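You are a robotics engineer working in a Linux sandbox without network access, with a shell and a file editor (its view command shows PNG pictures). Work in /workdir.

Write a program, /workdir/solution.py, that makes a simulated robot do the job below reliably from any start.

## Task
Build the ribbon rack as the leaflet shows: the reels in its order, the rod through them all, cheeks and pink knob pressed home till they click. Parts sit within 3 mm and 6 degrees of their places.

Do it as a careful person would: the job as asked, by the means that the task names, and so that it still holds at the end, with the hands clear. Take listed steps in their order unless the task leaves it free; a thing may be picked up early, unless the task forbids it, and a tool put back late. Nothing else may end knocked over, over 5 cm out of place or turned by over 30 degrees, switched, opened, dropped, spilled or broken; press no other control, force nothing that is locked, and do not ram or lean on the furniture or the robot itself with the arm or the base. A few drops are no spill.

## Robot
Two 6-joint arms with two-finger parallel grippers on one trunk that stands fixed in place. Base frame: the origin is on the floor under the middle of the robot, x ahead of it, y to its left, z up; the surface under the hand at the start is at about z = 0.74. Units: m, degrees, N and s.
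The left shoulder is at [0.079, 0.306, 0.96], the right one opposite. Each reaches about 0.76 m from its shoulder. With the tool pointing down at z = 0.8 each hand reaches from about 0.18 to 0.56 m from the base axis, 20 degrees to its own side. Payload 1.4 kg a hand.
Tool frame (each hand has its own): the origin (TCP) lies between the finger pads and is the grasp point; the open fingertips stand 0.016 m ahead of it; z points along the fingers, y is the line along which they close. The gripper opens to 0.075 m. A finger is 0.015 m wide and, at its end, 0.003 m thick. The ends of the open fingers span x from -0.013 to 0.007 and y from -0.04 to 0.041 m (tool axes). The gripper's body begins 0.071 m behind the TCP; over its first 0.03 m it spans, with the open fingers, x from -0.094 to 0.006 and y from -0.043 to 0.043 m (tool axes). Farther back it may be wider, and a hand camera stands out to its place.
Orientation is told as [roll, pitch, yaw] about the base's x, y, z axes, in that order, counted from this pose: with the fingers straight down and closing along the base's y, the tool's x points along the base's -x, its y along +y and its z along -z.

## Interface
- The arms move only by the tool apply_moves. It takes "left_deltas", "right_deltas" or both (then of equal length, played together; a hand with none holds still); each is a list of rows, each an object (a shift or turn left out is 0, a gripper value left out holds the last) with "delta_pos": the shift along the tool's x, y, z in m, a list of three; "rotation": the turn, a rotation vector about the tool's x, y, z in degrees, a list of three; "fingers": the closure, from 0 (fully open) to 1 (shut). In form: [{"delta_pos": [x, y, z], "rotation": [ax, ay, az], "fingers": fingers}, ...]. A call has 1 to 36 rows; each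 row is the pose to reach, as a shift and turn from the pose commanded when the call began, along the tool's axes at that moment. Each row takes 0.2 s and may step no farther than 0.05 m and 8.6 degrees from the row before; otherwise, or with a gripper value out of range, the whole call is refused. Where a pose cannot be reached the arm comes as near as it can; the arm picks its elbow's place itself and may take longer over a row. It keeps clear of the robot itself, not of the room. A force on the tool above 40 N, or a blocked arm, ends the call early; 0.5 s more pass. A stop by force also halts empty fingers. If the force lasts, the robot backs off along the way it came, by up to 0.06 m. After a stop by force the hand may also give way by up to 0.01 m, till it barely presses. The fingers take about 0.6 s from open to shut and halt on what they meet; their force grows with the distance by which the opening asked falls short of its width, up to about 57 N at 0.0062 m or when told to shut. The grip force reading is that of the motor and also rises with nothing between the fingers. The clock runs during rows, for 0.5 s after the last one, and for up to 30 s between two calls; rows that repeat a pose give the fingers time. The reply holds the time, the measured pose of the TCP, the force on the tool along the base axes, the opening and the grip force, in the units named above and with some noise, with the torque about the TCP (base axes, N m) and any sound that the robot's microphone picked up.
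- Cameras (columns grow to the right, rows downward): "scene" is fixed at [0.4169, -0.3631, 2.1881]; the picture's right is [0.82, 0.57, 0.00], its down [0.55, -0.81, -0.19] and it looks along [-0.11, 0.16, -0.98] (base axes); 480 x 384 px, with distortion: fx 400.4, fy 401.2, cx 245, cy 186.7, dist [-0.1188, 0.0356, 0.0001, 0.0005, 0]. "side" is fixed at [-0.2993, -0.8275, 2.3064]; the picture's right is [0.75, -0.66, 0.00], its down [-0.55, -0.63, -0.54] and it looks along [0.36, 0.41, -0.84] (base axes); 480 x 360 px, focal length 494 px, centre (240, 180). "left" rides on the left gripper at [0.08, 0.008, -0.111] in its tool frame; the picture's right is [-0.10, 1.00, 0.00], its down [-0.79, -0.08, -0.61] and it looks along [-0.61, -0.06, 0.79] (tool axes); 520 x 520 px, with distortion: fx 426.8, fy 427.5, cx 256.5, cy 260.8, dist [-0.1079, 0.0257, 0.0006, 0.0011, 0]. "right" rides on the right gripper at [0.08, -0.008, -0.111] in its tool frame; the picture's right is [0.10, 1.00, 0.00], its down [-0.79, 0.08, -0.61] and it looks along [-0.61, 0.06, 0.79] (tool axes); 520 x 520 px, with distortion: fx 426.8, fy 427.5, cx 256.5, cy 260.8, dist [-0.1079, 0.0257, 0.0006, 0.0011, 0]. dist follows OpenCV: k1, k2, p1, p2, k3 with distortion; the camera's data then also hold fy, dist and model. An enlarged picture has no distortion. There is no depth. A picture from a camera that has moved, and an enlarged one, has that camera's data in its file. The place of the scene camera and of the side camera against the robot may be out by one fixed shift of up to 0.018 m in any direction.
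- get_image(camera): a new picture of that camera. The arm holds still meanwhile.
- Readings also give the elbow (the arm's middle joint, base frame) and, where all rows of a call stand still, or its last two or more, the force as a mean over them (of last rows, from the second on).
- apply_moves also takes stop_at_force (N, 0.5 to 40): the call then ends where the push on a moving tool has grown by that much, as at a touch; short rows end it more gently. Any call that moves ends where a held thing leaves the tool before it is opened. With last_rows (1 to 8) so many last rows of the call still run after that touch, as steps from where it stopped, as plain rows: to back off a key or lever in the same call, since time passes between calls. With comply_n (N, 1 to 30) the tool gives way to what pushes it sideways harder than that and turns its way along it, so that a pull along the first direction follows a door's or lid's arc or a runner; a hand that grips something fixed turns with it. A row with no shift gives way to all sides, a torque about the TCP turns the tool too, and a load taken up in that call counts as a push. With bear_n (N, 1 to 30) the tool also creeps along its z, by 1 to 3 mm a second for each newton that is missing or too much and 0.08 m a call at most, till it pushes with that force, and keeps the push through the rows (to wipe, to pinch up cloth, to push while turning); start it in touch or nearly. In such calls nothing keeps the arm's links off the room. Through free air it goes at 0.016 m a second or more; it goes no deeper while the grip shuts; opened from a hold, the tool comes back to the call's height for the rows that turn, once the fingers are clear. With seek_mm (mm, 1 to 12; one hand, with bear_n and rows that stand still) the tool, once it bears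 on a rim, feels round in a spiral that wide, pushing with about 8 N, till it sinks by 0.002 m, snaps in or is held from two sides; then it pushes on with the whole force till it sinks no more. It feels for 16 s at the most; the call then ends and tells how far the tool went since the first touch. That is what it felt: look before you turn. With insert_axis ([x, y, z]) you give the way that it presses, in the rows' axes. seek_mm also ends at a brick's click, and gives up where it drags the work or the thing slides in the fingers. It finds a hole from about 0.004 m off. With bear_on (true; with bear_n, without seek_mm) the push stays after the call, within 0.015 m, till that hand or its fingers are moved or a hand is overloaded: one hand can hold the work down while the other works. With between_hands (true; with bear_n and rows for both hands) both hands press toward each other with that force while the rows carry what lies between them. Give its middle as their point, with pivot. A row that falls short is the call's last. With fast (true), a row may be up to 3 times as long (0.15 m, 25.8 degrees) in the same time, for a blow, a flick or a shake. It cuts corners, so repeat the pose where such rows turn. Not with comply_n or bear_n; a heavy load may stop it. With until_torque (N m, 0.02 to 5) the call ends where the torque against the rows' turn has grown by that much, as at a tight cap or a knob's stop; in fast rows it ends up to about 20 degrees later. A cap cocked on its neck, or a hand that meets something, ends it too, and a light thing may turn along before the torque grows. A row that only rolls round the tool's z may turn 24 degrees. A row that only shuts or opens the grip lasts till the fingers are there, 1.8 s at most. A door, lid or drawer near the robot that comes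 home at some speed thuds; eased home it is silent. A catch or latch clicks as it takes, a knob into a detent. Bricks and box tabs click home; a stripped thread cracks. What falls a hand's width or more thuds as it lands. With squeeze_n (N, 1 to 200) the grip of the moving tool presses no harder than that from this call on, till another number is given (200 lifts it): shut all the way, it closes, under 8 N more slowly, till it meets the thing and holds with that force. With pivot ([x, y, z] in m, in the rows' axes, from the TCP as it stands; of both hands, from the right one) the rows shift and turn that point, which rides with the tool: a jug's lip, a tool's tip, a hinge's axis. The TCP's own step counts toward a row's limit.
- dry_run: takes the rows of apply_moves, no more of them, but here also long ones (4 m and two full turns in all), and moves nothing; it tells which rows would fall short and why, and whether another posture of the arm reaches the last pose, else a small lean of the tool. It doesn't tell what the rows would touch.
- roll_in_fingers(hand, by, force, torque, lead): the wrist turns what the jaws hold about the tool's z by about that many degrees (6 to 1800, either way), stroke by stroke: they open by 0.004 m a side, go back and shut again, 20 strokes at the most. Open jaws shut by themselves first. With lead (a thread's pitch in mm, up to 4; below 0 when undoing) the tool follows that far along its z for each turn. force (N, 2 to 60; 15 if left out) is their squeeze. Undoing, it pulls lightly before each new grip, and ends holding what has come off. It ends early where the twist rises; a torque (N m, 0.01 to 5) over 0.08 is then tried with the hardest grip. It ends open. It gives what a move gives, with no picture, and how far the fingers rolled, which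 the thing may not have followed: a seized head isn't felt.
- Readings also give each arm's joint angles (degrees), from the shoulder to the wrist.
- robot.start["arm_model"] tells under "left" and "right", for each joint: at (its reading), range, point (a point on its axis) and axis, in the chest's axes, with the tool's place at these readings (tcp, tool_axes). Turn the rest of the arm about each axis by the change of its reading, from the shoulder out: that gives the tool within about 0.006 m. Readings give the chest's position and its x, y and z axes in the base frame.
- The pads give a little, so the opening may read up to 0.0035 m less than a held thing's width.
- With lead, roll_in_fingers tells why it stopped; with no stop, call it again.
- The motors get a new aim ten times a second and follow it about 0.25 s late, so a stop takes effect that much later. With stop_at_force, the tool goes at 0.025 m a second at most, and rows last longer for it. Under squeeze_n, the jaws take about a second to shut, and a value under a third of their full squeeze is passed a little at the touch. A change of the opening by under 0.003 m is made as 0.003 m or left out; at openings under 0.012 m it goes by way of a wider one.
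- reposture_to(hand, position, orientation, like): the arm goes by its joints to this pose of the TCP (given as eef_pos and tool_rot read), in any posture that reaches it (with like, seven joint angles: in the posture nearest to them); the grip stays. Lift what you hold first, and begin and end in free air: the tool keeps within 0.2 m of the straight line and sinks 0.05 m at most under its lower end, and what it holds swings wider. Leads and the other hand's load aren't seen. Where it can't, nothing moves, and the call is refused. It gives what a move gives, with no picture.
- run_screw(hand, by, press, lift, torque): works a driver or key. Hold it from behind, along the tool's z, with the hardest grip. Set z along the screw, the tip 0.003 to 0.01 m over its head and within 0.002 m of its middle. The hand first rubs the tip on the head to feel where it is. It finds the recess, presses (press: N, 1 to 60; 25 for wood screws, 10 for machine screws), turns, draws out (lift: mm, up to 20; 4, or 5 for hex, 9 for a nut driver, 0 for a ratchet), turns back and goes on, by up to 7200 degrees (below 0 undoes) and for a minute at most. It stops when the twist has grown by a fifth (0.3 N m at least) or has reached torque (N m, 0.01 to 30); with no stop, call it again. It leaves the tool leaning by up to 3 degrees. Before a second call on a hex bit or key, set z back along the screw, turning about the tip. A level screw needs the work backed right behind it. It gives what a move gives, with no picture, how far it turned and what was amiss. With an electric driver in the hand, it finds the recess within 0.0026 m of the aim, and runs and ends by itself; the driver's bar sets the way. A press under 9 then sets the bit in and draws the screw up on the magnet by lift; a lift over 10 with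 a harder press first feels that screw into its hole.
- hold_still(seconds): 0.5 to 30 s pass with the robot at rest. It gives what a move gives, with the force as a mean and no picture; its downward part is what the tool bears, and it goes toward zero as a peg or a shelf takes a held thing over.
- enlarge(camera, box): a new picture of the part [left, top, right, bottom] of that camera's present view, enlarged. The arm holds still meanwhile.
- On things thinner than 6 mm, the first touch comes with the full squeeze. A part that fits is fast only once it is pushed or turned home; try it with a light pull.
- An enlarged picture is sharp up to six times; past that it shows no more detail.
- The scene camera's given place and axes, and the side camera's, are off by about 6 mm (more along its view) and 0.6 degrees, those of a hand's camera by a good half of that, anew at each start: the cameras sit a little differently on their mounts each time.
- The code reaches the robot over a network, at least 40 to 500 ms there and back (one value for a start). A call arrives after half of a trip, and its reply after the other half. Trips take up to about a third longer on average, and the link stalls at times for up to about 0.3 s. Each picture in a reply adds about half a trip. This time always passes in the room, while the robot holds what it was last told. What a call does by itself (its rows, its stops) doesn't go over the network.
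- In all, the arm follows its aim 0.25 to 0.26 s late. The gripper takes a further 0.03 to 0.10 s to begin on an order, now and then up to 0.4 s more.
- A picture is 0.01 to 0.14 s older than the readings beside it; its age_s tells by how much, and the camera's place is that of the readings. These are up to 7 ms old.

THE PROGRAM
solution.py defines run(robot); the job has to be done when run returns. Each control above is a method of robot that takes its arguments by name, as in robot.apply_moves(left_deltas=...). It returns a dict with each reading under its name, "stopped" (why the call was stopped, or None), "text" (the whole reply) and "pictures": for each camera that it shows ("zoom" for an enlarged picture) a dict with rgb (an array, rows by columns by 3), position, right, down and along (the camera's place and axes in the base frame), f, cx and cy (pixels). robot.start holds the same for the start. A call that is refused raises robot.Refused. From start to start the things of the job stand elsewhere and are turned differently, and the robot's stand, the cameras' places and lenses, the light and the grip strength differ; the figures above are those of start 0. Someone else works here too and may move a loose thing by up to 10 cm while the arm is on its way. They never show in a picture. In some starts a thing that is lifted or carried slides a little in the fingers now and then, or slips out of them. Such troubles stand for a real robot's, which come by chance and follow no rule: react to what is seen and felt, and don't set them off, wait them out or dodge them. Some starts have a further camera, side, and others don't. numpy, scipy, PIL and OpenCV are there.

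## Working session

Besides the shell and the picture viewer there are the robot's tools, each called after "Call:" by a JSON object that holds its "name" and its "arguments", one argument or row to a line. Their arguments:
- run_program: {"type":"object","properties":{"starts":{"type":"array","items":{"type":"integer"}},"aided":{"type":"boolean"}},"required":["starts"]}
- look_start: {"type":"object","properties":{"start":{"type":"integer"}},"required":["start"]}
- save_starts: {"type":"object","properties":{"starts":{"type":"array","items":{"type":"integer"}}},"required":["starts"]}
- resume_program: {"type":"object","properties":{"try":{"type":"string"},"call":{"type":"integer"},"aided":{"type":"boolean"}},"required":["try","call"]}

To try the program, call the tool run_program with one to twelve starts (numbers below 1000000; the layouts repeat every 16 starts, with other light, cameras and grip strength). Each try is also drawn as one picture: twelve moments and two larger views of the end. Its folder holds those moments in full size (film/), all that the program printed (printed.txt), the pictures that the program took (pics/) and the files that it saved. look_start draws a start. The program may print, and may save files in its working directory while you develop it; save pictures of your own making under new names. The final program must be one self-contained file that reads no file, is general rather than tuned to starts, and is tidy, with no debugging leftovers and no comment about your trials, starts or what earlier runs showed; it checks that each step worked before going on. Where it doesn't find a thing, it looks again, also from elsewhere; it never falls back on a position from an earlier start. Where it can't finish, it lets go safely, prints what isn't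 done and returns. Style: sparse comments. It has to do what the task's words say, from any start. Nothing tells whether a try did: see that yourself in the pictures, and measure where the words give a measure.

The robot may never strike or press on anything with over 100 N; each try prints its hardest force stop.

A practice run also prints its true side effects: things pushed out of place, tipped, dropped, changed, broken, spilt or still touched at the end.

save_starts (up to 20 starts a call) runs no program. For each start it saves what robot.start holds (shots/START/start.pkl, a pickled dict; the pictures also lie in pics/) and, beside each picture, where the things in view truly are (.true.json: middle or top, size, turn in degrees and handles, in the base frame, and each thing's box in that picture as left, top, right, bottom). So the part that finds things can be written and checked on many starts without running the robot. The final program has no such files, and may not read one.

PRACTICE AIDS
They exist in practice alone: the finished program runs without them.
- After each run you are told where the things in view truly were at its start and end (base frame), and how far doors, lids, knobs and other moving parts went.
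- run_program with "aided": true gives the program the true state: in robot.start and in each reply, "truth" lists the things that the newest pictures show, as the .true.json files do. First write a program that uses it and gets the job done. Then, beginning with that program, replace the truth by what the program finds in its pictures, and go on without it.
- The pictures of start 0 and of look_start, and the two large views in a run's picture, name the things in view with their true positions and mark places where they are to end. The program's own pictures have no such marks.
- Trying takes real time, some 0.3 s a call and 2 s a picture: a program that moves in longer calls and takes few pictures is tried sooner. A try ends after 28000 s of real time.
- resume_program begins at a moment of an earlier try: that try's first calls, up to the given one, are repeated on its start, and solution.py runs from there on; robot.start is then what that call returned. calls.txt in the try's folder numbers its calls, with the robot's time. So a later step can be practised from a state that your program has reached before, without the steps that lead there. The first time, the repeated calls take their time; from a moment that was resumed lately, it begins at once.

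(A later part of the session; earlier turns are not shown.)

```bash
cd /workdir/dev; cat job.py
```

```text
# ---------------------------------------------------------------- the job

DIVIDERS = [entry for k in (-1.5, -0.5, 0.5, 1.5) for entry in
            fan((0, k * PITCH, 29), (0, 180), 3, {11: abs(k) - 0.5}, range(-20, 50, 5))]
LEAD = 115  # mm by which the aim may lie beyond the tool in a push
FREE = (0, 0, 0)
SETBACKS = 20
SETBACKS = 5  #dbg


def tilted(point, about_x, about_y=0, about_z=0):
    return at(*point) @ spin(X, about_x) @ spin(Y, about_y) @ spin(Z, about_z) @ inv(at(*point))


class Load:
    """A held part on its way to its seat. Offsets are poses counted from the seat."""

    def __init__(self, base, hand, turn):
        self.base, self.hand, self.part, self.turn = base, hand, hand.held, turn

    def tool(self, offset):
        return self.base.T @ self.part.seat @ offset @ self.turn @ inv(self.part.local)

    def error(self, offset=pose()):
        """In mm and degrees."""
        return gap_of(self.part.seat @ offset, self.part.on(self.base) @ inv(self.turn)) / doubt(1, 1)


class Job(Cell):
    def stations(self):
        """Free places to which the base can be drawn, its own first."""
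        relief = self.relief(self.base, *self.base.children())
        free = relief.within & (relief.widen(9) < self.table.T[2, 3] + 2 * MM)
        foot = wire(self.base.solids[:1], 10)
        here = self.base.T
        goals = [flat(here[0, 3] + dx * MM, here[1, 3] + dy * MM, yaw * DEG, here[2, 3])
                 for dx in range(-175, 76, 25) for dy in range(-75, 76, 25) for yaw in (-30, -20, -10, -5, 0, 6, 12, 18)]
        return [here] + [goal for goal in goals if all(
            free[relief.index(apply(here @ nudge(gap_of(here, goal) * share), foot))].all() for share in (1, 0.75, 0.5))]

    def place_base(self, *stages):
        """Draws the base to where the hands best reach the parts of the first stage, and if it can be, of the next."""
        stations = self.stations()

        def costs(parts):
            total = np.zeros(len(stations))
            for part in parts:
                picks = {hand: np.minimum(self.holds(hand, part, part.T, [LIFT], self.relief(part))[0], 12) + part.kind.costs
                         for hand in self.hands_for(part)}
                total += [min((self.seat_costs(hand, part, station) + pick).min() for hand, pick in picks.items())
                          for station in stations]
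                if part is self.knob:
                    total += [self.pressing_grip(self.rod, station @ self.rod.seat)[0] for station in stations]
            return total

        now, later = (costs([part for part in parts if not part.fitted]) for parts in (stages + ([],))[:2])
        drawing = np.array([0] + [3 + miss(station, self.base.T) / 70 for station in stations[1:]])
        best = np.argmin(drawing + now + np.minimum(later, later.min() + 3))
        say('station', len(stations), now[0], later[0], '->', now[best], later[best], later.min(), self.base.T[:2, 3] * 1000, round(yaw_of(self.base.T) / DEG), stations[best][:2, 3] * 1000, round(yaw_of(stations[best]) / DEG))  #dbg
        if best:
            self.draw_base(stations[best])

    def draw_base(self, goal):
        shift, relief = inv(self.base.T) @ goal, self.relief()
        handles = Kind(DIVIDERS + [(cheek.seat @ hold, width, 8 + cost) for cheek in self.cheeks if cheek.fitted
                                   for hold, width, cost in fan((0, 0, 6), (0, 180), 9.8, {0: 0}, range(-20, 50, 5))])
        costs = {hand: handles.costs + rate(hand, self.base.T @ handles.grips, [LIFT], relief, [opened(handles.widths)])
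                 + rate(hand, goal @ handles.grips, [LIFT]) for hand in self.hands}
        hand = min(costs, key=lambda hand: costs[hand].min())
        k = costs[hand].argmin()
        say('handle', hand.name, costs[hand][k], tool_words(self.base.T @ handles.grips[k]))  #dbg
        if np.isinf(costs[hand][k]):
            return
        self.grasp(hand, self.base, handles.grips[k], handles.widths[k])
        hold, start = hand.on(self.base), self.base.T
        self.feed(hand, [(start @ shift @ hold, 0 * Z)], 8)
        moved = hand.T @ inv(hold)
        self.base.local = flat(moved[0, 3], moved[1, 3], yaw_of(moved))
        self.base.loosen(upright(4, 3))
        self.release(hand)
        self.look(hand, self.base)
        say('drawn', mmdeg(gap_of(start @ shift, self.base.T)))  #dbg

    def bring(self, part, offset):
        """Fetches a part and holds it at an offset from its seat."""
        hand = self.fetch(part)

        def plan():
            nearly = pose(-0.002 * part.push(self.base.T)) @ self.base.T @ part.seat
            cost, turn = self.turned(hand, nearly, part.ways(self.base.T), part.kind.flips, self.relief())
            if np.isinf(cost):
                part.well_held = False
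                raise Setback(f'the {part.name} cannot be set in its place in this grip')
            return Load(self.base, hand, turn)

        self.travel(hand, self.aloft(hand, plan().tool(offset)))
        self.look(hand, self.base)
        if (part.support or 0) < FOUND:
            part.well_held = False
            raise Setback(f'the {part.name} does not sit in the fingers')
        return plan()

    def lead(self, load, stages, step):
        """Leads a load through stages of (offset, push along the base's axes)."""
        self.feed(load.hand, [(load.tool(offset), self.base.T[:3, :3] @ push) for offset, push in stages], step)

    def post(self, watcher, point, yaws, leans):
        """Sets the hand that has nothing to do where it can watch a point from the side."""
        yaws = yaw_of(self.base.T) / DEG - watcher.sign * np.array(yaws)
        self.track(self.behold(watcher, point, yaws, leans, 430, alone=False), self.base)

    def touched(self, hand):
        """Looks again after the held part has met the base."""
        self.base.loosen(upright(3, 1.5))
        hand.loosen(np.full(6, 0.2 * DEG))
        self.look(hand, self.base)

    def leave(self, hand):
        """Lets go of a part in its seat and makes sure that it is there."""
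        part = hand.held
        part.fitted = True
        if part is self.rod:
            return self.release(hand, self.base, at(y=part.on(self.base)[1, 3] / MM, z=AXIS_Z), SEATED)
        self.release(hand, self.base, part.seat, SEATED)
        self.look(hand, part)
        error = gap_of(part.seat, part.local) / doubt(1, 1)
        say('  left', error)  #dbg
        if not part.clicked and (np.linalg.norm(error[:3]) > 4 + 4 * (part is self.knob) or np.hypot(error[3], error[5]) > 6):
            part.fitted = False
            part.put(self.table, part.on(self.table), FALLEN)
            raise Setback(f'the {part.name} does not sit in its place')

    def press(self, part, *hands):
        """Pushes with growing force, and rocks the tool, till the part clicks. Then lets go."""
        aims, mark = {hand: hand.aim for hand in hands}, len(self.clicks) - 1
        part.presses += 1
        for force in (8, 11, 14, 17, 20, 23, 26):
            plans = {}
            for hand in hands:
                lead = aims[hand] + hand.give(force * hand.held.push(self.base.T)) - hand.q
                lead *= min(1, LEAD / miss(hand.chain.forward(hand.q + lead), hand.chain.forward(hand.q)))
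                rocks = [hand.nearest(hand.T @ spin(axis, 2)) - hand.nearest(hand.T) for axis in (X, Y, -X, -Y)] * (force > 17)
                plans[hand] = [*np.linspace(hand.aim, hand.q + lead, 4)[1:], *(hand.q + lead + rock for rock in rocks), hand.q + lead]
            self.play(plans, rest=2)
            say('  press', force, *[miss(hand.chain.forward(hand.aim), hand.chain.forward(hand.q)) for hand in hands], *[Load(self.base, hand, pose()).error()[:3] for hand in hands])  #dbg
            if max(self.clicks[mark:]) > self.clicks[mark]:
                part.clicked, part.presses = True, 1
                break
        self.relax(*hands)
        for hand in hands:
            self.leave(hand)

    def secure(self):
        """Presses again till as many clicks stand as parts need them, first those parts that gave none."""
        parts = [part for part in self.parts if part.fitted and part.kind.clicks]
        while self.clicks[-1] < len(parts):
            part = min(parts, key=lambda part: part.presses + 2 * part.clicked)
            if part.presses + 2 * part.clicked > 3:
                return
            self.park(*self.hands)
            hands = [self.back_rod()] if part is self.knob else []
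            self.press(part, *hands, self.regrip(part))

    def fit_cheek(self, cheek):
        """The tenon goes in by one corner, is drawn against two walls of the slot and then set upright."""
        out = np.sign(cheek.seat[1, 3])
        load = self.bring(cheek, at(0, 5 * out, 52))
        hand, watcher = load.hand, self.other(load.hand)
        # Drawn the way in which a push makes the soft arm sink, the corner stays in the slot.
        rise = hand.rise() @ self.base.T[:3, :3]
        side, dip = -np.sign(rise[0]), max(0, -out * rise[1])

        def corner(x, y, z, pitch=12, roll=6):
            return at(side * x, out * y, 12 + z) @ tilted((13 * side, 4.9 * out, -43), -out * roll, side * pitch)

        def legs(z):
            return [[(corner(-8, 3.5, z + 4), FREE), (corner(-8, 3.5, z), FREE),
                     (corner(-8, -6, z - 1 - dip), (0, -1, 0)), (corner(-8, -5, min(z, 0) - 3.5 - dip), (0, -1, 0))],
                    [(corner(-5, 0, -6), (1, 0, -0.5)), (corner(2, 2, -8, 12, 4), (3.5, 0.7, -1))],
                    [(corner(1, 1, -9, 6, 2), (2, 0.5, -4)), (pose(), (0, 0, -3.5))]]

        hover = corner(-8, 3.5, 14)
        self.move(hand, load.tool(corner(-8, 3.5, 40)), 8)
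        self.post(watcher, cheek.T[:3, 3] - 0.05 * Z, (75, 60, 45), (40, 30, 50))
        self.look(hand, self.base)
        for height in (1, 1, -1, 1, 2.5, -1, 0):
            self.move(hand, load.tool(hover), 6)
            self.look(hand, self.base)
            view = self.zoom(watcher.camera, cheek.T[:3, 3] - 0.025 * Z, 70)
            self.track(view, self.base)
            self.refit(view, cheek, IN_HAND, 0.85)
            say('  hover', load.error(hover))  #dbg
            if np.abs(load.error(hover)).max() < 6:
                for stages in legs(height):
                    self.lead(load, [(offset, np.multiply(push, (side, out, 1))) for offset, push in stages], 1.5)
                    say('     corner', (apply(inv(cheek.seat) @ cheek.on(self.base) @ inv(load.turn), np.array([13 * side, out * 4.9, -43]) * MM) / MM - [13 * side, out * 4.9, -31]) * [side, out, 1])  #dbg
                self.relax(hand)
                self.touched(hand)
                say('  fed', load.error())  #dbg
                if load.error()[2] < 7:
                    return self.press(cheek, hand)
            self.move(hand, raised(hand.T, 40 - load.error()[2]), 5, rest=0)
        cheek.well_held = False
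        raise Setback(f'the {cheek.name} does not enter its slot')

    def fit_reel(self, reel):
        """A reel goes down along its cheek, or aslant: one rim enters, is led to its wall, and the other follows."""
        def rim(side, y, z, tilt=10):
            return at(0, y, z) @ tilted((0, side * 15, -26), -side * tilt)

        def legs(z):
            down = [(at(z=5), FREE), (at(z=-1.5), (0, 0, -1))]
            left, right = ([(at(0, 3 * side, height), (0, side, 0)) for height in (24, 11)] + down for side in (1, -1))
            if reel is self.reels[0]:
                return [left]
            if reel is self.reels[-1]:
                return [[(rim(1, -2, 48 + z), FREE), (rim(1, 5, 47.5 + z), (0, 1, 0)), (rim(1, 3.5, 41, 5), (0, 0.5, 0)),
                         (at(0, 1.3, 31), FREE)], right]
            return [[(rim(-1, 3.5, 24), FREE), (rim(-1, 3.5, 13.5 + z), FREE), (rim(-1, -3, 13 + z), (0, -1, 0)),
                     (rim(-1, -1.5, 9, 4), (0, -1, 0))] + down]

        above, hover = {self.reels[0]: (at(0, -9, 62), at(0, -6, 30)),
                        self.reels[-1]: (rim(1, -2, 72), rim(1, -2, 60))}.get(reel, (rim(-1, -7, 62), rim(-1, -2, 30)))
        load = self.bring(reel, above)
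        hand = load.hand
        for height in (0, -2, 0, 1.5, -4, 0, -2):
            self.move(hand, load.tool(above), 6, rest=0)
            self.move(hand, load.tool(hover), 5)
            self.look(hand, self.base)
            say('  hover', load.error(hover))  #dbg
            if load.error(hover)[2] < 8:
                for stages in legs(height):
                    self.lead(load, stages, 2)
                    say('  led', load.error())  #dbg
                    if load.error(stages[-1][0])[2] > 9:
                        break
            self.touched(hand)
            say('  fed', load.error())  #dbg
            if load.error()[2] < 6:
                return self.leave(hand)
            self.relax(hand)
            self.move(hand, raised(hand.T, max(5, -load.error(above)[2])), 6)
        reel.well_held = False
        raise Setback(f'the {reel.name} does not enter its bay')

    def watch(self, load):
        """Looks at the base and a load. Along the rod the left camera sees little, so the right one looks first."""
        found, hidden = False, load.part is self.rod and load.error()[1] < 150
        for hand in dict.fromkeys((self.right, load.hand)):
            view = self.picture(hand.camera)
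            found |= self.refit(view, self.base, [np.zeros(6)] + [4 * self.base.slack] * (not found), 0.65)
            self.refit(view, load.part, IN_HAND[:1] if hidden else IN_HAND, 0.85)
        if not found:
            raise Setback('the base is not where it was')

    def aim_at(self, load, offset, point):
        """Holds a load at an offset, till one of its points is well on the line of the rod."""
        for tolerance in (1.6, 1.8, 2, 2.2, 2.4):
            self.move(load.hand, load.tool(pose(0.008 * unit(load.part.entry) + 0.005 * Z) @ offset), 6, rest=0)
            self.move(load.hand, load.tool(offset), 3)
            self.watch(load)
            error = load.error(offset)
            error = error[:3] + np.cross(error[3:] * DEG, point)
            say('  aim', error, load.error(offset))  #dbg
            if np.hypot(error[0], error[2]) < tolerance:
                break

    def push_rod(self, rod, stages):
        """Returns by how many mm the rod still stands out."""
        before = self.base.T  #dbg
        self.lead(rod, stages, 4)
        self.base.loosen(doubt((3, 10, 0), (0, 0, 1.5)))
        rod.hand.loosen(np.full(6, 0.2 * DEG))
        self.watch(rod)
        say('  fed', stages[-1][0][1, 3] * 1000, rod.error(), 'base', mmdeg(gap_of(before, self.base.T))[[0, 1, 5]], 'hand', self.rod.local[:3, 3] * 1000, self.rod.local[:3, 1] * 57)  #dbg
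        return rod.error()[1]

    def thread(self, rod, face, dip):
        """Gets the rod's tip past a face. A tip that sticks is drawn back and tried all round."""
        for lift, swing in [(0, 0), (0, -1), (0, 1), (1, 0), (-1, 0)] * 2:
            if rod.error()[1] > 204:
                self.aim_at(rod, at(0, 212, 0.7), (0, -216.5, 0))
                stages = [(at(0, 196, 1.2), FREE)]
            else:
                slant = tilted((0, -15.5, 0), dip - lift, 0, swing)
                stages = [(slant @ at(y=y), (0, -0.5, 0)) for y in (face, face - 17)]
            out = self.push_rod(rod, stages)
            if out < face - 2:
                return
            if out < 200:
                self.move(rod.hand, rod.tool(at(y=min(out + 14, 201))), 4)
                self.watch(rod)
        rod.part.well_held = False
        raise Setback('the rod does not go through')

    def seat_rod(self, rod):
        for push in (1.5, 2.5, 2.5):
            if self.push_rod(rod, [(at(y=-1), (0, -push, 0))]) < 6:
                break

    def fit_rod(self, rod):
        """The rod goes in part by part, its tip a little low, as the bores of the reels are."""
        if not any(hand.held for hand in self.hands):
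            self.inspect()
            if self.in_lane(apply(self.knob.T, self.knob.points)):
                self.take(self.knob, direct=False)
        load = self.bring(rod, at(0, 232, 12))
        self.post(self.right, apply(self.base.T, (0, 0.12, 0.05)), (45, 60, 30, 75), (20, 10, 30))
        for face, dip in ((206, 0), (195, 0.5), (161, 1), (127, 1), (93, 1), (59, 0.5), (28, 0)):
            self.thread(load, face, dip)
        self.seat_rod(load)
        self.leave(load.hand)

    def back_rod(self):
        """The left hand pushes the rod's head home and holds it against the push on the knob."""
        rod = Load(self.base, self.regrip(self.rod), pose())
        self.seat_rod(rod)
        return rod.hand

    def fit_knob(self, knob):
        load = self.bring(knob, at(0, -42, 8))
        rod = Load(self.base, self.back_rod(), pose())
        for _ in range(6):
            self.aim_at(load, at(y=-26), (0, 12, 0))
            self.lead(load, [(at(y=1), (0, 1.5, 0))], 2.5)
            self.base.loosen(upright(3, 1))
            self.track(self.picture(self.right.camera), self.base)
            say('  fed', load.error(), rod.error())  #dbg
            if load.error()[1] - rod.error()[1] > -11:
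                # Upright fingers would press on the cheek.
                if knob.local[2, 1] < 0.6:
                    self.leave(self.right)
                    self.regrip(knob)
                return self.press(knob, *self.hands)
            self.relax(*self.hands)
        knob.well_held = False
        raise Setback('the knob does not go on')

    def inspect(self):
        """Looks whether all that was fitted still sits in its place, and closely at what does not show."""
        self.check(self.from_above(self.base.T[:3, 3] + 0.05 * Z, 320), self.base)
        say('inspect', *[(part.support or 0) * 10 for part in self.parts if part.fitted])  #dbg
        for part in [part for part in self.reels + [self.knob] if part.fitted and (part.support or 0) < FOUND]:
            self.check(self.from_above(part.T[:3, 3], 260), part)

    def free_hands(self):
        """Lets go of what is in its seat, gone or not a part, and lifts anything else clear."""
        for hand in self.hands:
            if hand.emptied():
                hand.held.lost, hand.held.fitted = True, False
                self.release(hand, self.table, hand.held.on(self.table), FALLEN)
            elif hand.held and (hand.held.fitted or self.seated(hand.held)):
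                self.leave(hand)
            elif hand.shut and not hand.held:
                self.release(hand)
        for hand in self.hands:
            if hand.held:
                self.relax(hand)
                self.withdraw(hand)

    def build(self):
        """Finds out where everything is and goes on from there."""
        self.free_hands()
        self.survey()
        steps = {CHEEK: self.fit_cheek, REEL: self.fit_reel, ROD: self.fit_rod, KNOB: self.fit_knob}
        stages = self.cheeks, self.parts[2:]
        for k, parts in enumerate(stages):
            if not all(part.fitted for part in parts) and not any(hand.held for hand in self.hands):
                self.place_base(*stages[k:])
            for part in parts:
                if not part.fitted:
                    steps[part.kind](part)
                self.secure()
        self.inspect()
        self.park(*self.hands)

    def give_up(self):
        with suppress(Setback):
            self.free_hands()
        for hand in self.hands:
            with suppress(Setback):
                if hand.held:
                    self.lay(hand)
                self.park(hand)
        missing = [part.name for part in self.parts if part.lost or not part.fitted]
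        print('Not fitted: ' + ', '.join(missing) if missing else 'All is fitted, but the last check could not be made.')


def run(robot):
    job = Job(robot)
    for job.setbacks in range(SETBACKS):
        try:
            job.build()
            print('The rack is built.' if job.clicks[-1] >= 3 else 'The rack is put together, but not all clicks were heard.')
            return
        except Setback as setback:
            print(f'Setback: {setback}')
            say('SETBACK', setback)  #dbg
    job.give_up()
```

```bash
cd /workdir/dev; cat cell.py
```

```text
# ---------------------------------------------------------------- the work place

LIFT = 0.07 * Z
CARRY = 0.085
# A held part mostly stays as it was in the fingers, but it may have slid.
IN_HAND = [doubt((0.5, 0.15, 0.5), (0.2, 0.8, 0.2)), doubt((5, 0.5, 5), (1, 10, 1))] + 2 * [doubt((11, 0.5, 11), (1, 14, 1))]
SEATED, LAID, FALLEN = round_part(1, 1.2), doubt((2.5, 2.5, 0.5), (0.2, 0.2, 3)), doubt(3, 4)


def raised(T, mm):
    return at(z=mm) @ T


def poised(tool, mm):
    """A tool pose drawn back upward, in the plane of the fingers."""
    return pose(unit(Z - tool[:3, 1] * tool[2, 1]) * mm * MM) @ tool


def miss(goal, T):
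    return np.linalg.norm(goal[:3, 3] - T[:3, 3]) / MM


def cheapest(options, otherwise):
    """The best of some (cost, ...), if any is possible."""
    options = [option for option in options if np.isfinite(option[0])]
    if not options:
        raise Setback(otherwise)
    return min(options, key=lambda option: option[0])


class Part(Thing):
    """seat is the part's place on the base, and entry the way from there to where it is set on, in mm."""

    def __init__(self, name, solids, parent, local, errors, kind, seat, entry=(0, 0, 0)):
        super().__init__(parent.world, name, solids, parent, local, errors)
        self.kind, self.seat, self.entry = kind, seat, np.array(entry) * MM
        self.points, self.skin = wire(solids, 8), skin(solids, self.world.random)
        self.middle = (self.points.min(0) + self.points.max(0)) / 2
        self.fitted = self.clicked = self.lost = self.well_held = False
        self.presses = 0

    def ways(self, base):
        """Where the hand must be able to go from the seat. A cheek is tilted outward and back on its way in."""
        tilts = [0.03 * np.sign(self.seat[1, 3]) * base[:3, 1], -0.04 * base[:3, 0]] * (self.kind is CHEEK)
        return [LIFT + base[:3, :3] @ self.entry] + tilts

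    def push(self, base):
        """The way in which the part is pressed."""
        return -base[:3, :3] @ unit(self.entry) if self.entry.any() else -Z

    def haul(self, spot):
        """The cost of carrying the part to a spot. Swinging a long part round takes it over the table's edge."""
        size = np.ptp(self.points[:, 1])
        return miss(spot, self.T) / 300 + 25 * size * np.linalg.norm(spot[:3, 1] - self.T[:3, 1]) ** 2

    def pivot(self):
        return pose() if isinstance(self.parent, Hand) else pose(self.local[:3, 3])


class Cell(Rig):
    def __init__(self, robot):
        super().__init__(robot)
        world, away = self.world, flat(5, 0, 0)
        self.table = world.table
        self.base = Thing(world, 'base', base_solids(), self.table, away)
        frame = Thing(world, 'frame board', frame_board_solids(), self.table, away)
        reels = Thing(world, 'reel board', reel_board_solids(), self.table, away)
        self.stands = [self.base, frame, reels]
        self.cheeks = [Part(name + ' cheek', cheek_solids(), frame, at(60, side * 50, 53.3), doubt(0.5, 1), CHEEK,
                            at(0, side * SLOT_Y, AXIS_Z)) for name, side in (('right', -1), ('left', 1))]
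        self.reels = [Part(colour + ' reel', reel_solids(colour), reels, at(*CRADLES[colour], 35), round_part(0.6, 1), REEL,
                           at(0, (2 - k) * PITCH, 47.8)) for k, colour in enumerate(ORDER)]
        self.rod = Part('rod', rod_solids(), frame, at(-90, 106.5, 34), round_part((0.7, 2, 0.5), 0.3), ROD,
                        at(0, 104.5, AXIS_Z), (0, 228, 0))
        self.knob = Part('knob', knob_solids(), frame, at(-12, -60, 24), round_part(1, 1), KNOB,
                         at(0, -107, AXIS_Z), (0, -35, 0))
        self.parts = self.cheeks + self.reels + [self.rod, self.knob]
        self.outline = np.zeros((0, 2))
        self.setbacks = 0

    def other(self, hand):
        return self.right if hand is self.left else self.left

    # Going about

    def relief(self, *without):
        things = [t for t in self.stands + [p for p in self.parts if not p.lost] if t.parent not in self.hands]
        return Relief(self.table.T[2, 3], [t for t in things if t not in without], self.outline)

    def aloft(self, hand, tool):
        """The tool pose raised till the hand and its load pass over everything."""
        points = hand_points(float(OPENING))
        if hand.held:
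            points = np.vstack([points, apply(hand.held.local, hand.held.points)])
        return pose(Z * max(0, self.table.T[2, 3] + CARRY - apply(tool, points)[:, 2].min())) @ tool

    def journey(self, hand, goal):
        """A joint path up, across at a safe height, and down to the goal."""
        path = hand.line(hand.q, self.aloft(hand, hand.T), 16)
        end = hand.nearest(self.aloft(hand, goal))
        count = int(max(np.abs(end - path[-1]).max() / (6 * DEG), miss(goal, hand.T) / 30)) + 1
        for q in np.linspace(path[-1], end, count + 1)[1:]:
            path.append(hand.nearest(self.aloft(hand, hand.chain.forward(q + hand.offset))))
        return path + hand.line(path[-1], goal, 12)

    def park(self, *hands):
        goals = {hand: pose((0.25, hand.sign * 0.55, 0.95)) @ grip(hand.sign * 30) for hand in hands}
        paths = {hand: self.journey(hand, goal) for hand, goal in goals.items() if miss(goal, hand.T) > 40}
        if paths:
            self.follow(paths, rest=2)

    def travel(self, hand, goal, alone=True, **options):
        if alone:
            self.park(self.other(hand))
        self.follow({hand: self.journey(hand, goal)}, **options)

    def behold(self, hand, point, yaws, leans, reach, alone=True):
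        """Takes a hand to where its camera has a point in the free part of its picture, reach mm off."""
        back = pose(-hand.mount[:3, 3] - reach * MM * unit([-0.36, 0, 1]))
        tools = np.array([pose(point) @ grip(yaw, lean) @ back for lean in leans for yaw in yaws])
        strain = hand.strain(tools)
        if np.isfinite(strain.min()):
            self.travel(hand, tools[strain.argmin()], alone)
        return self.picture(hand.camera)

    # Looking

    def zoom(self, camera, centre, radius):
        view, seen = camera.overview, apply(inv(camera.T), centre)
        half = min(radius * MM * view.f[0] / abs(seen[2]), view.height / 2 - 1) * np.array([view.width / view.height, 1])
        middle = np.clip(view.project(seen), half, np.array([view.width, view.height]) - half)
        return self.picture(camera, np.r_[middle - half, middle + half])

    def track(self, view, thing):
        """Tracks a thing together with what it lies on and what lies on that. Returns its support."""
        stand = thing.parent if thing.parent in self.stands else thing
        self.world.track(view, [stand] + [part for part in stand.children() if not part.lost])
        return thing.support or 0

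    def refit(self, view, thing, doubts, enough):
        """Tracks a thing under growing doubts till its support is enough. A far fit must be clearly better."""
        start, was, fits = self.world.state(), thing.local, []
        for errors in doubts:
            self.world.restore(start)
            thing.loosen(errors)
            support = self.track(view, thing)
            far = min(np.linalg.norm(gap_of(was, thing.local) / doubt(100, 70)), 0.22)
            fits.append((support - (0.05 + far) * bool(fits), self.world.state()))
            if support > enough:
                break
        self.world.restore(max(fits, key=lambda fit: fit[0])[1])
        return (thing.support or 0) > FOUND

    def check(self, view, thing):
        # What has clicked goes with the base, and little shows of the seated rod.
        if thing in self.parts and thing.fitted and (thing.clicked or thing is self.rod):
            thing = self.base
        if not self.refit(view, thing, [np.zeros(6), 4 * thing.slack], 0.65):
            thing.lost = True
            raise Setback(f'the {thing.name} is not where it was')

    def look(self, hand, thing):
        """Checks and corrects a thing with a hand's camera, and sees how the hand's load sits in the fingers."""
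        view = self.picture(hand.camera)
        self.check(view, thing)
        if hand.held:
            self.refit(view, hand.held, IN_HAND, 0.85)
        return view

    def pin(self, thing, camera, local, errors):
        """Sets a thing on the table where a camera saw it, so that it shares that camera's error."""
        thing.put(self.table, local, upright(3, 1))
        thing.loosen(upright(300, 30))
        G = thing.motion_on(camera)[[0, 1, 5]] / errors[[0, 1, 5], None]
        self.world.update(G.T @ G, np.zeros(G.shape[1]))

    def from_above(self, point, reach):
        """A picture of a point by the camera of a free hand on that side."""
        hand = min(self.hands, key=lambda hand: bool(hand.held) - hand.sign * point[1])
        heading = np.degrees(np.arctan2(*(point - hand.chain.pillar)[1::-1]))
        return self.behold(hand, point, heading + np.array([0, 40, -40, 80, -80]), (0, -10, 15, 30, 45), reach)

    def outlooks(self):
        for camera in self.fixed:
            yield self.picture(camera)
        for y in (0, 0.3, -0.3):
            yield self.from_above(np.array([0.47, y, TABLE_Z]), 420)

    def locate(self, stand):
        for view in self.outlooks():
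            place, score = likely_place(view, stand, np.arange(-60, 61, 6))
            say('candidate', stand.name, round(score * 100), place[:2, 3] * 1000, round(yaw_of(place) / DEG))  #dbg
            if score > 0.5:
                self.pin(stand, view.camera, place, upright(5, 3))
                self.track(view, stand)
                if self.track(self.zoom(view.camera, stand.T[:3, 3], 190), stand) > FOUND:
                    self.outline = np.vstack([self.outline, apply(stand.T, stand.solids[0].points)[:, :2]])
                    return
        raise Setback(f'the {stand.name} is nowhere to be seen')

    def traces(self, part, relief):
        """Places where a lost part may be, with the clues to them: where it was, then wherever its colours show."""
        was = apply(part.T, part.middle)
        yield np.r_[was[:2], relief.top[relief.index(was)]], []
        tiles = [np.array([x, y, TABLE_Z]) for x in (0.36, 0.6) for y in np.arange(-0.6, 0.61, 0.24)]
        for camera in self.fixed + [None]:
            for tile in sorted(tiles, key=lambda tile: np.linalg.norm(tile - was)):
                if camera:
                    self.park(*self.hands)
                clues = [Clues(self.zoom(camera, tile, 190) if camera else self.from_above(tile, 400), part, relief)]
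                place, score = resting_pose(part, clues, relief, clues[0].spots(4000))
                say('seek', part.name, tile[:2] * 1000, round(100 * score), place[:3, 3] * 1000, place[:3, 1] * 10);show_clues(clues, place)  #dbg
                if score > 0.15:
                    yield apply(place, part.middle), clues

    def seek(self, part):
        """Finds a lost part again and makes sure of it with a hand's camera."""
        relief, last = self.relief(), (part.parent, part.local, part.slack)
        for point, clues in self.traces(part, relief):
            view = self.from_above(point, 340 if part is self.rod else 260)
            self.track(view, min(self.stands, key=lambda stand: miss(pose(point), stand.T)))
            close = Clues(view, part, relief)
            spots = np.vstack([close.spots(2000), point + self.world.random.normal(size=(2000, 3)) * 0.01])
            place, score = resting_pose(part, clues + [close], relief, spots)
            say('  close', round(100 * score), place[:3, 3] * 1000, place[:3, 1] * 10);show_clues([close], place)  #dbg
            part.lost = False
            for parent, local, errors in (last, (self.table, inv(self.table.T) @ place, FALLEN)):
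                part.put(parent, local, errors)
                if self.track(view, part) > 0.6 and close.score(part.T[None])[0] > 0.6 * score and self.rests(part, relief):
                    say('  found', parent.name, part.T[:3, 3] * 1000, part.T[:3, 1] * 10)  #dbg
                    part.fitted = self.seated(part)
                    if part.fitted:
                        part.put(self.base, part.seat, SEATED)
                    return
            part.put(*last)
            part.lost = True
        raise Setback(f'the {part.name} is nowhere to be seen')

    def seated(self, part):
        """Whether a part's axis is where it belongs. Only the rod and the knob have a right way round."""
        place = part.on(self.base)
        along = place[1, 1] if part.entry.any() else abs(place[1, 1])
        return miss(place, part.seat) < 5 and along > 0.98

    def rests(self, part, relief):
        points = apply(part.T, part.points)
        return (points[:, 2] - relief.top[relief.index(points)]).min() < 8 * MM

    def tell_ends(self, view, knob):
        """The knob's outline is alike both ways round; its hole shows as a dark middle."""
        eye = unit(view.camera.on(knob)[:3, 3])
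        if abs(eye[1]) > 0.3:
            middle, rim = (view.colours(view.project(apply(knob.on(view.camera), MM * np.array(
                lathe([(12 * np.sign(eye[1]), radius)]))))).mean() for radius in (2, 8))
            say('  ends', eye[1] * 10, middle / rim * 10)  #dbg
            if (middle < 0.86 * rim) != (eye[1] > 0):
                knob.local = knob.local @ spin(Z, 180)
                raise Setback('the knob lies the other way round')

    def survey(self):
        self.park(*self.hands)
        for stand in self.stands:
            self.locate(stand)
        for hand in self.hands:
            if not hand.held:
                self.world.track(self.picture(hand.camera), [hand])
        for part in self.parts:
            if part.lost and part.parent not in self.hands:
                self.seek(part)

    # Choosing grips

    def holds(self, hand, part, place, ways, relief=None, taking=True, push=None):
        """For each of the part's grips: the cost of holding it so at a place, and the best spin for that."""
        widths = part.kind.widths
        cost = rate(hand, place @ part.kind.holds, ways, relief, [opened(widths)] + [widths + 3] * taking, push)
        return cost.min(0), cost.argmin(0)

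    def seat_costs(self, hand, part, base, relief=None):
        push = part.push(base) if part.kind.clicks else None
        return part.kind.seating + np.min([extra + self.holds(hand, part, base @ part.seat @ flip, part.ways(base), relief, False, push)[0]
                                           for flip, extra in part.kind.flips], 0)

    def pressing_grip(self, part, place, relief=None):
        """The cost, hand, hold and width of the best grip for pressing a part that sits at a place."""
        options = []
        for hand in self.hands_for(part):
            costs, spins = self.holds(hand, part, place, [LIFT], relief, push=part.push(place))
            costs += part.kind.costs + part.kind.seating
            k = costs.argmin()
            options.append((costs[k], hand, part.kind.holds[spins[k], k], part.kind.widths[k]))
        return min(options, key=lambda option: option[0])

    def turned(self, hand, place, ways, flips, relief):
        """The cost of setting the held part at a place, and the turn that leaves it the same there and suits the hand."""
        part = hand.held
        turns = np.array([flip @ turn for flip, _ in flips for turn in part.kind.spins])
        cost = rate(hand, place @ turns @ inv(part.local), ways, relief, [opened(round(hand.gap))])
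        cost += np.repeat([extra for _, extra in flips], len(part.kind.spins))
        return cost.min(), turns[cost.argmin()]

    def in_lane(self, points):
        """Whether points lie where the rod and the knob are led in."""
        x, y, _ = apply(inv(self.base.T), points).T / MM
        return ((np.abs(x) < 40) & (y > -190)).any()

    def spots(self, part, relief):
        """Some poses in which the part could be laid on a free, flat top."""
        random, spots = np.random.default_rng(self.setbacks), []
        high, low = relief.widen(12), -relief.widen(12, -relief.top)
        level = relief.within & (high - low < 1 * MM) & (high < self.table.T[2, 3] + 0.012)
        for x, y in random.uniform(self.outline.min(0), self.outline.max(0), (20000, 2)):
            rest = part.kind.rests[random.integers(len(part.kind.rests))]
            yaw = random.uniform(-np.pi, np.pi) * random.choice((1, 0.3))
            index = relief.index(np.array([x, y]))
            if level[index] and len(spots) < 500:
                spot = flat(x, y, yaw, relief.top[index]) @ rest
                points = apply(spot, part.points)
                if level[relief.index(points)].all() and not (part is self.knob and self.in_lane(points)):
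                    spots.append(spot)
        return spots

    def onward(self, part, spot, there, relief=None):
        """Each hand's grip costs at a spot, and the least cost of going on from there to the seat."""
        middle = {hand: self.holds(hand, part, spot, [LIFT], relief)[0] + part.kind.costs for hand in self.hands}
        return middle, min(min((middle[hand] + there[hand]).min(), 30 + middle[hand].min()) for hand in there)

    def route(self, part, direct=True):
        """The hand, hold and width with which to take a part, and whether that grip can seat it."""
        kind, relief = part.kind, self.relief(part)
        here = {hand: self.holds(hand, part, part.T, [LIFT], relief) for hand in self.hands}
        there = {hand: self.seat_costs(hand, part, self.base.T, relief) + kind.costs for hand in self.hands_for(part)}

        def best(onward):
            costs = {hand: here[hand][0] + cost for hand, cost in onward.items()}
            hand = min(costs, key=lambda hand: costs[hand].min())
            k = costs[hand].argmin()
            return costs[hand][k], hand, kind.holds[here[hand][1][k], k], kind.widths[k]

        def by_way_of(spot, relief=None):
            middle, rest = self.onward(part, spot, there, relief)
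            cost, *choice = best(middle)
            return cost + rest + 4 + part.haul(spot), *choice, False

        options = [(*best(there), True)] if direct else []
        if not direct or options[0][0] > 12:
            spots = sorted(self.spots(part, relief), key=lambda spot: by_way_of(spot)[0])
            options += [by_way_of(spot, relief) for spot in spots[:25]]
        cost, *choice = cheapest(options, f'no hand can take the {part.name}')
        say('route', part.name, round(options[0][0], 1), round(cost, 1), choice[0].name, tool_words(part.T @ choice[1]), choice[2], choice[3])  #dbg
        return choice

    def hands_for(self, part):
        return {self.rod: [self.left], self.knob: [self.right]}.get(part, self.hands)

    # Taking and laying

    def grasp(self, hand, thing, hold, width, alone=True):
        self.travel(hand, poised(thing.T @ hold, 65), alone, gap=opened(width))
        view = self.look(hand, thing)
        if thing is self.knob:
            self.tell_ends(view, thing)
        for _ in range(3):
            self.move(hand, poised(thing.T @ hold, 32), 10)
            self.look(hand, thing)
            self.move(hand, thing.T @ hold, 6)
            say('  reach', mmdeg(gap_of(thing.T @ hold, hand.T)))  #dbg
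            if miss(thing.T @ hold, hand.T) < 3.5:
                break
        hand.shut = True
        self.set_gap(hand, 0)
        say('grasped', thing.name, hand.gap, mmdeg(gap_of(thing.T @ hold, hand.T)))  #dbg
        if abs(hand.gap - width + 1) > 3.5:
            thing.lost = True
            raise Setback(f'the fingers missed the {thing.name}')

    def hold(self, hand, part, hold, width, alone=True):
        self.grasp(hand, part, hold, width, alone)
        if part.parent is not self.table:
            part.parent.loosen(upright(1.5, 0.7))
        local = part.on(hand)
        local[1, 3] = inv(hold)[1, 3]
        part.put(hand, local, doubt((1, 0.4, 1), 1))
        hand.held = part

    def regrip(self, part):
        """Takes hold of a part where it sits in the rack."""
        _, hand, hold, width = cheapest([self.pressing_grip(part, part.T, self.relief(part))], f'the {part.name} is out of reach')
        say('regrip', part.name, _, tool_words(part.T @ hold))  #dbg
        self.hold(hand, part, hold, width, alone=not self.other(hand).held)
        return hand

    def withdraw(self, hand):
        """Lifts the held part clear, after drawing it out of the rack if it sticks in it."""
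        part = hand.held
        if part.entry.any():
            offset = part.on(self.base)[:3, 3] - part.seat[:3, 3]
            share = offset @ part.entry / (part.entry @ part.entry)
            if -0.2 < share < 1 and np.hypot(offset[0], offset[2]) < 0.015 and part.on(self.base)[1, 1] > 0.95:
                self.move(hand, pose(part.T[:3, :3] @ part.entry * (1 - share)) @ hand.T, 5)
        self.move(hand, raised(hand.T, 18), 5, rest=0)

    def take(self, part, direct=True):
        hand, hold, width, part.well_held = self.route(part, direct)
        self.hold(hand, part, hold, width)
        part.fitted, part.clicked, part.presses = False, False, 0
        self.withdraw(hand)

    def release(self, hand, *place):
        """Opens the fingers and draws them away; place is the (parent, pose, errors) in which their load is left."""
        part, hand.held = hand.held, None
        if part:
            part.put(*place)
        self.relax(hand)
        self.set_gap(hand, opened(hand.gap - 4))
        hand.shut = False
        hand.loosen(np.full(6, 0.2 * DEG))
        self.move(hand, poised(hand.T, 40), 8)

    def lay(self, hand):
        """Lays the held part down so that it can be taken on to its seat."""
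        part, relief = hand.held, self.relief()
        there = {hand: self.seat_costs(hand, part, self.base.T, relief) + part.kind.costs for hand in self.hands_for(part)}

        def by_way_of(spot, relief=None, drop=0):
            cost, turn = self.turned(hand, raised(spot, drop), [LIFT], part.kind.flips[:1], relief)
            if np.isfinite(cost):
                cost += min(self.onward(part, spot, there, relief)[1], 60) + part.haul(spot) + drop
            return cost, spot @ turn

        spots = sorted(self.spots(part, relief), key=lambda spot: by_way_of(spot)[0])
        cost, spot = cheapest([by_way_of(spot, relief, drop) for spot in spots[:40] for drop in (2, 7, 15)],
                              f'there is no place to lay the {part.name}')
        say('lay', part.name, round(cost, 1), spot[:3, 3] * 1000, spot[:3, 1] * 10, tool_words(spot @ inv(part.local)))  #dbg
        below = min(self.stands, key=lambda stand: miss(spot, stand.T))
        spot = inv(below.T) @ spot

        def tool(height):
            return raised(below.T @ spot @ inv(part.local), height)

        self.travel(hand, tool(30))
        view = self.picture(hand.camera)
        self.track(view, below)
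        self.refit(view, part, IN_HAND, 0.85)
        self.move(hand, tool(8), 6, rest=0)
        self.feed(hand, [(tool(-4), 0 * Z)], 2)
        laid = inv(self.table.T) @ below.T @ spot
        laid[:2, 3] = part.on(self.table)[:2, 3]
        self.release(hand, self.table, laid, LAID)
        self.look(hand, part)
        say('laid', part.name, mmdeg(gap_of(below.T @ spot, part.T)))  #dbg

    def fetch(self, part):
        """Gets a part into a hand, in a grip that can seat it."""
        for _ in range(5):
            for hand in self.hands:
                if hand.held is part and part.well_held:
                    return hand
                if hand.held:
                    self.lay(hand)
            self.take(part)
        raise Setback(f'no grip on the {part.name} suits its place')
```

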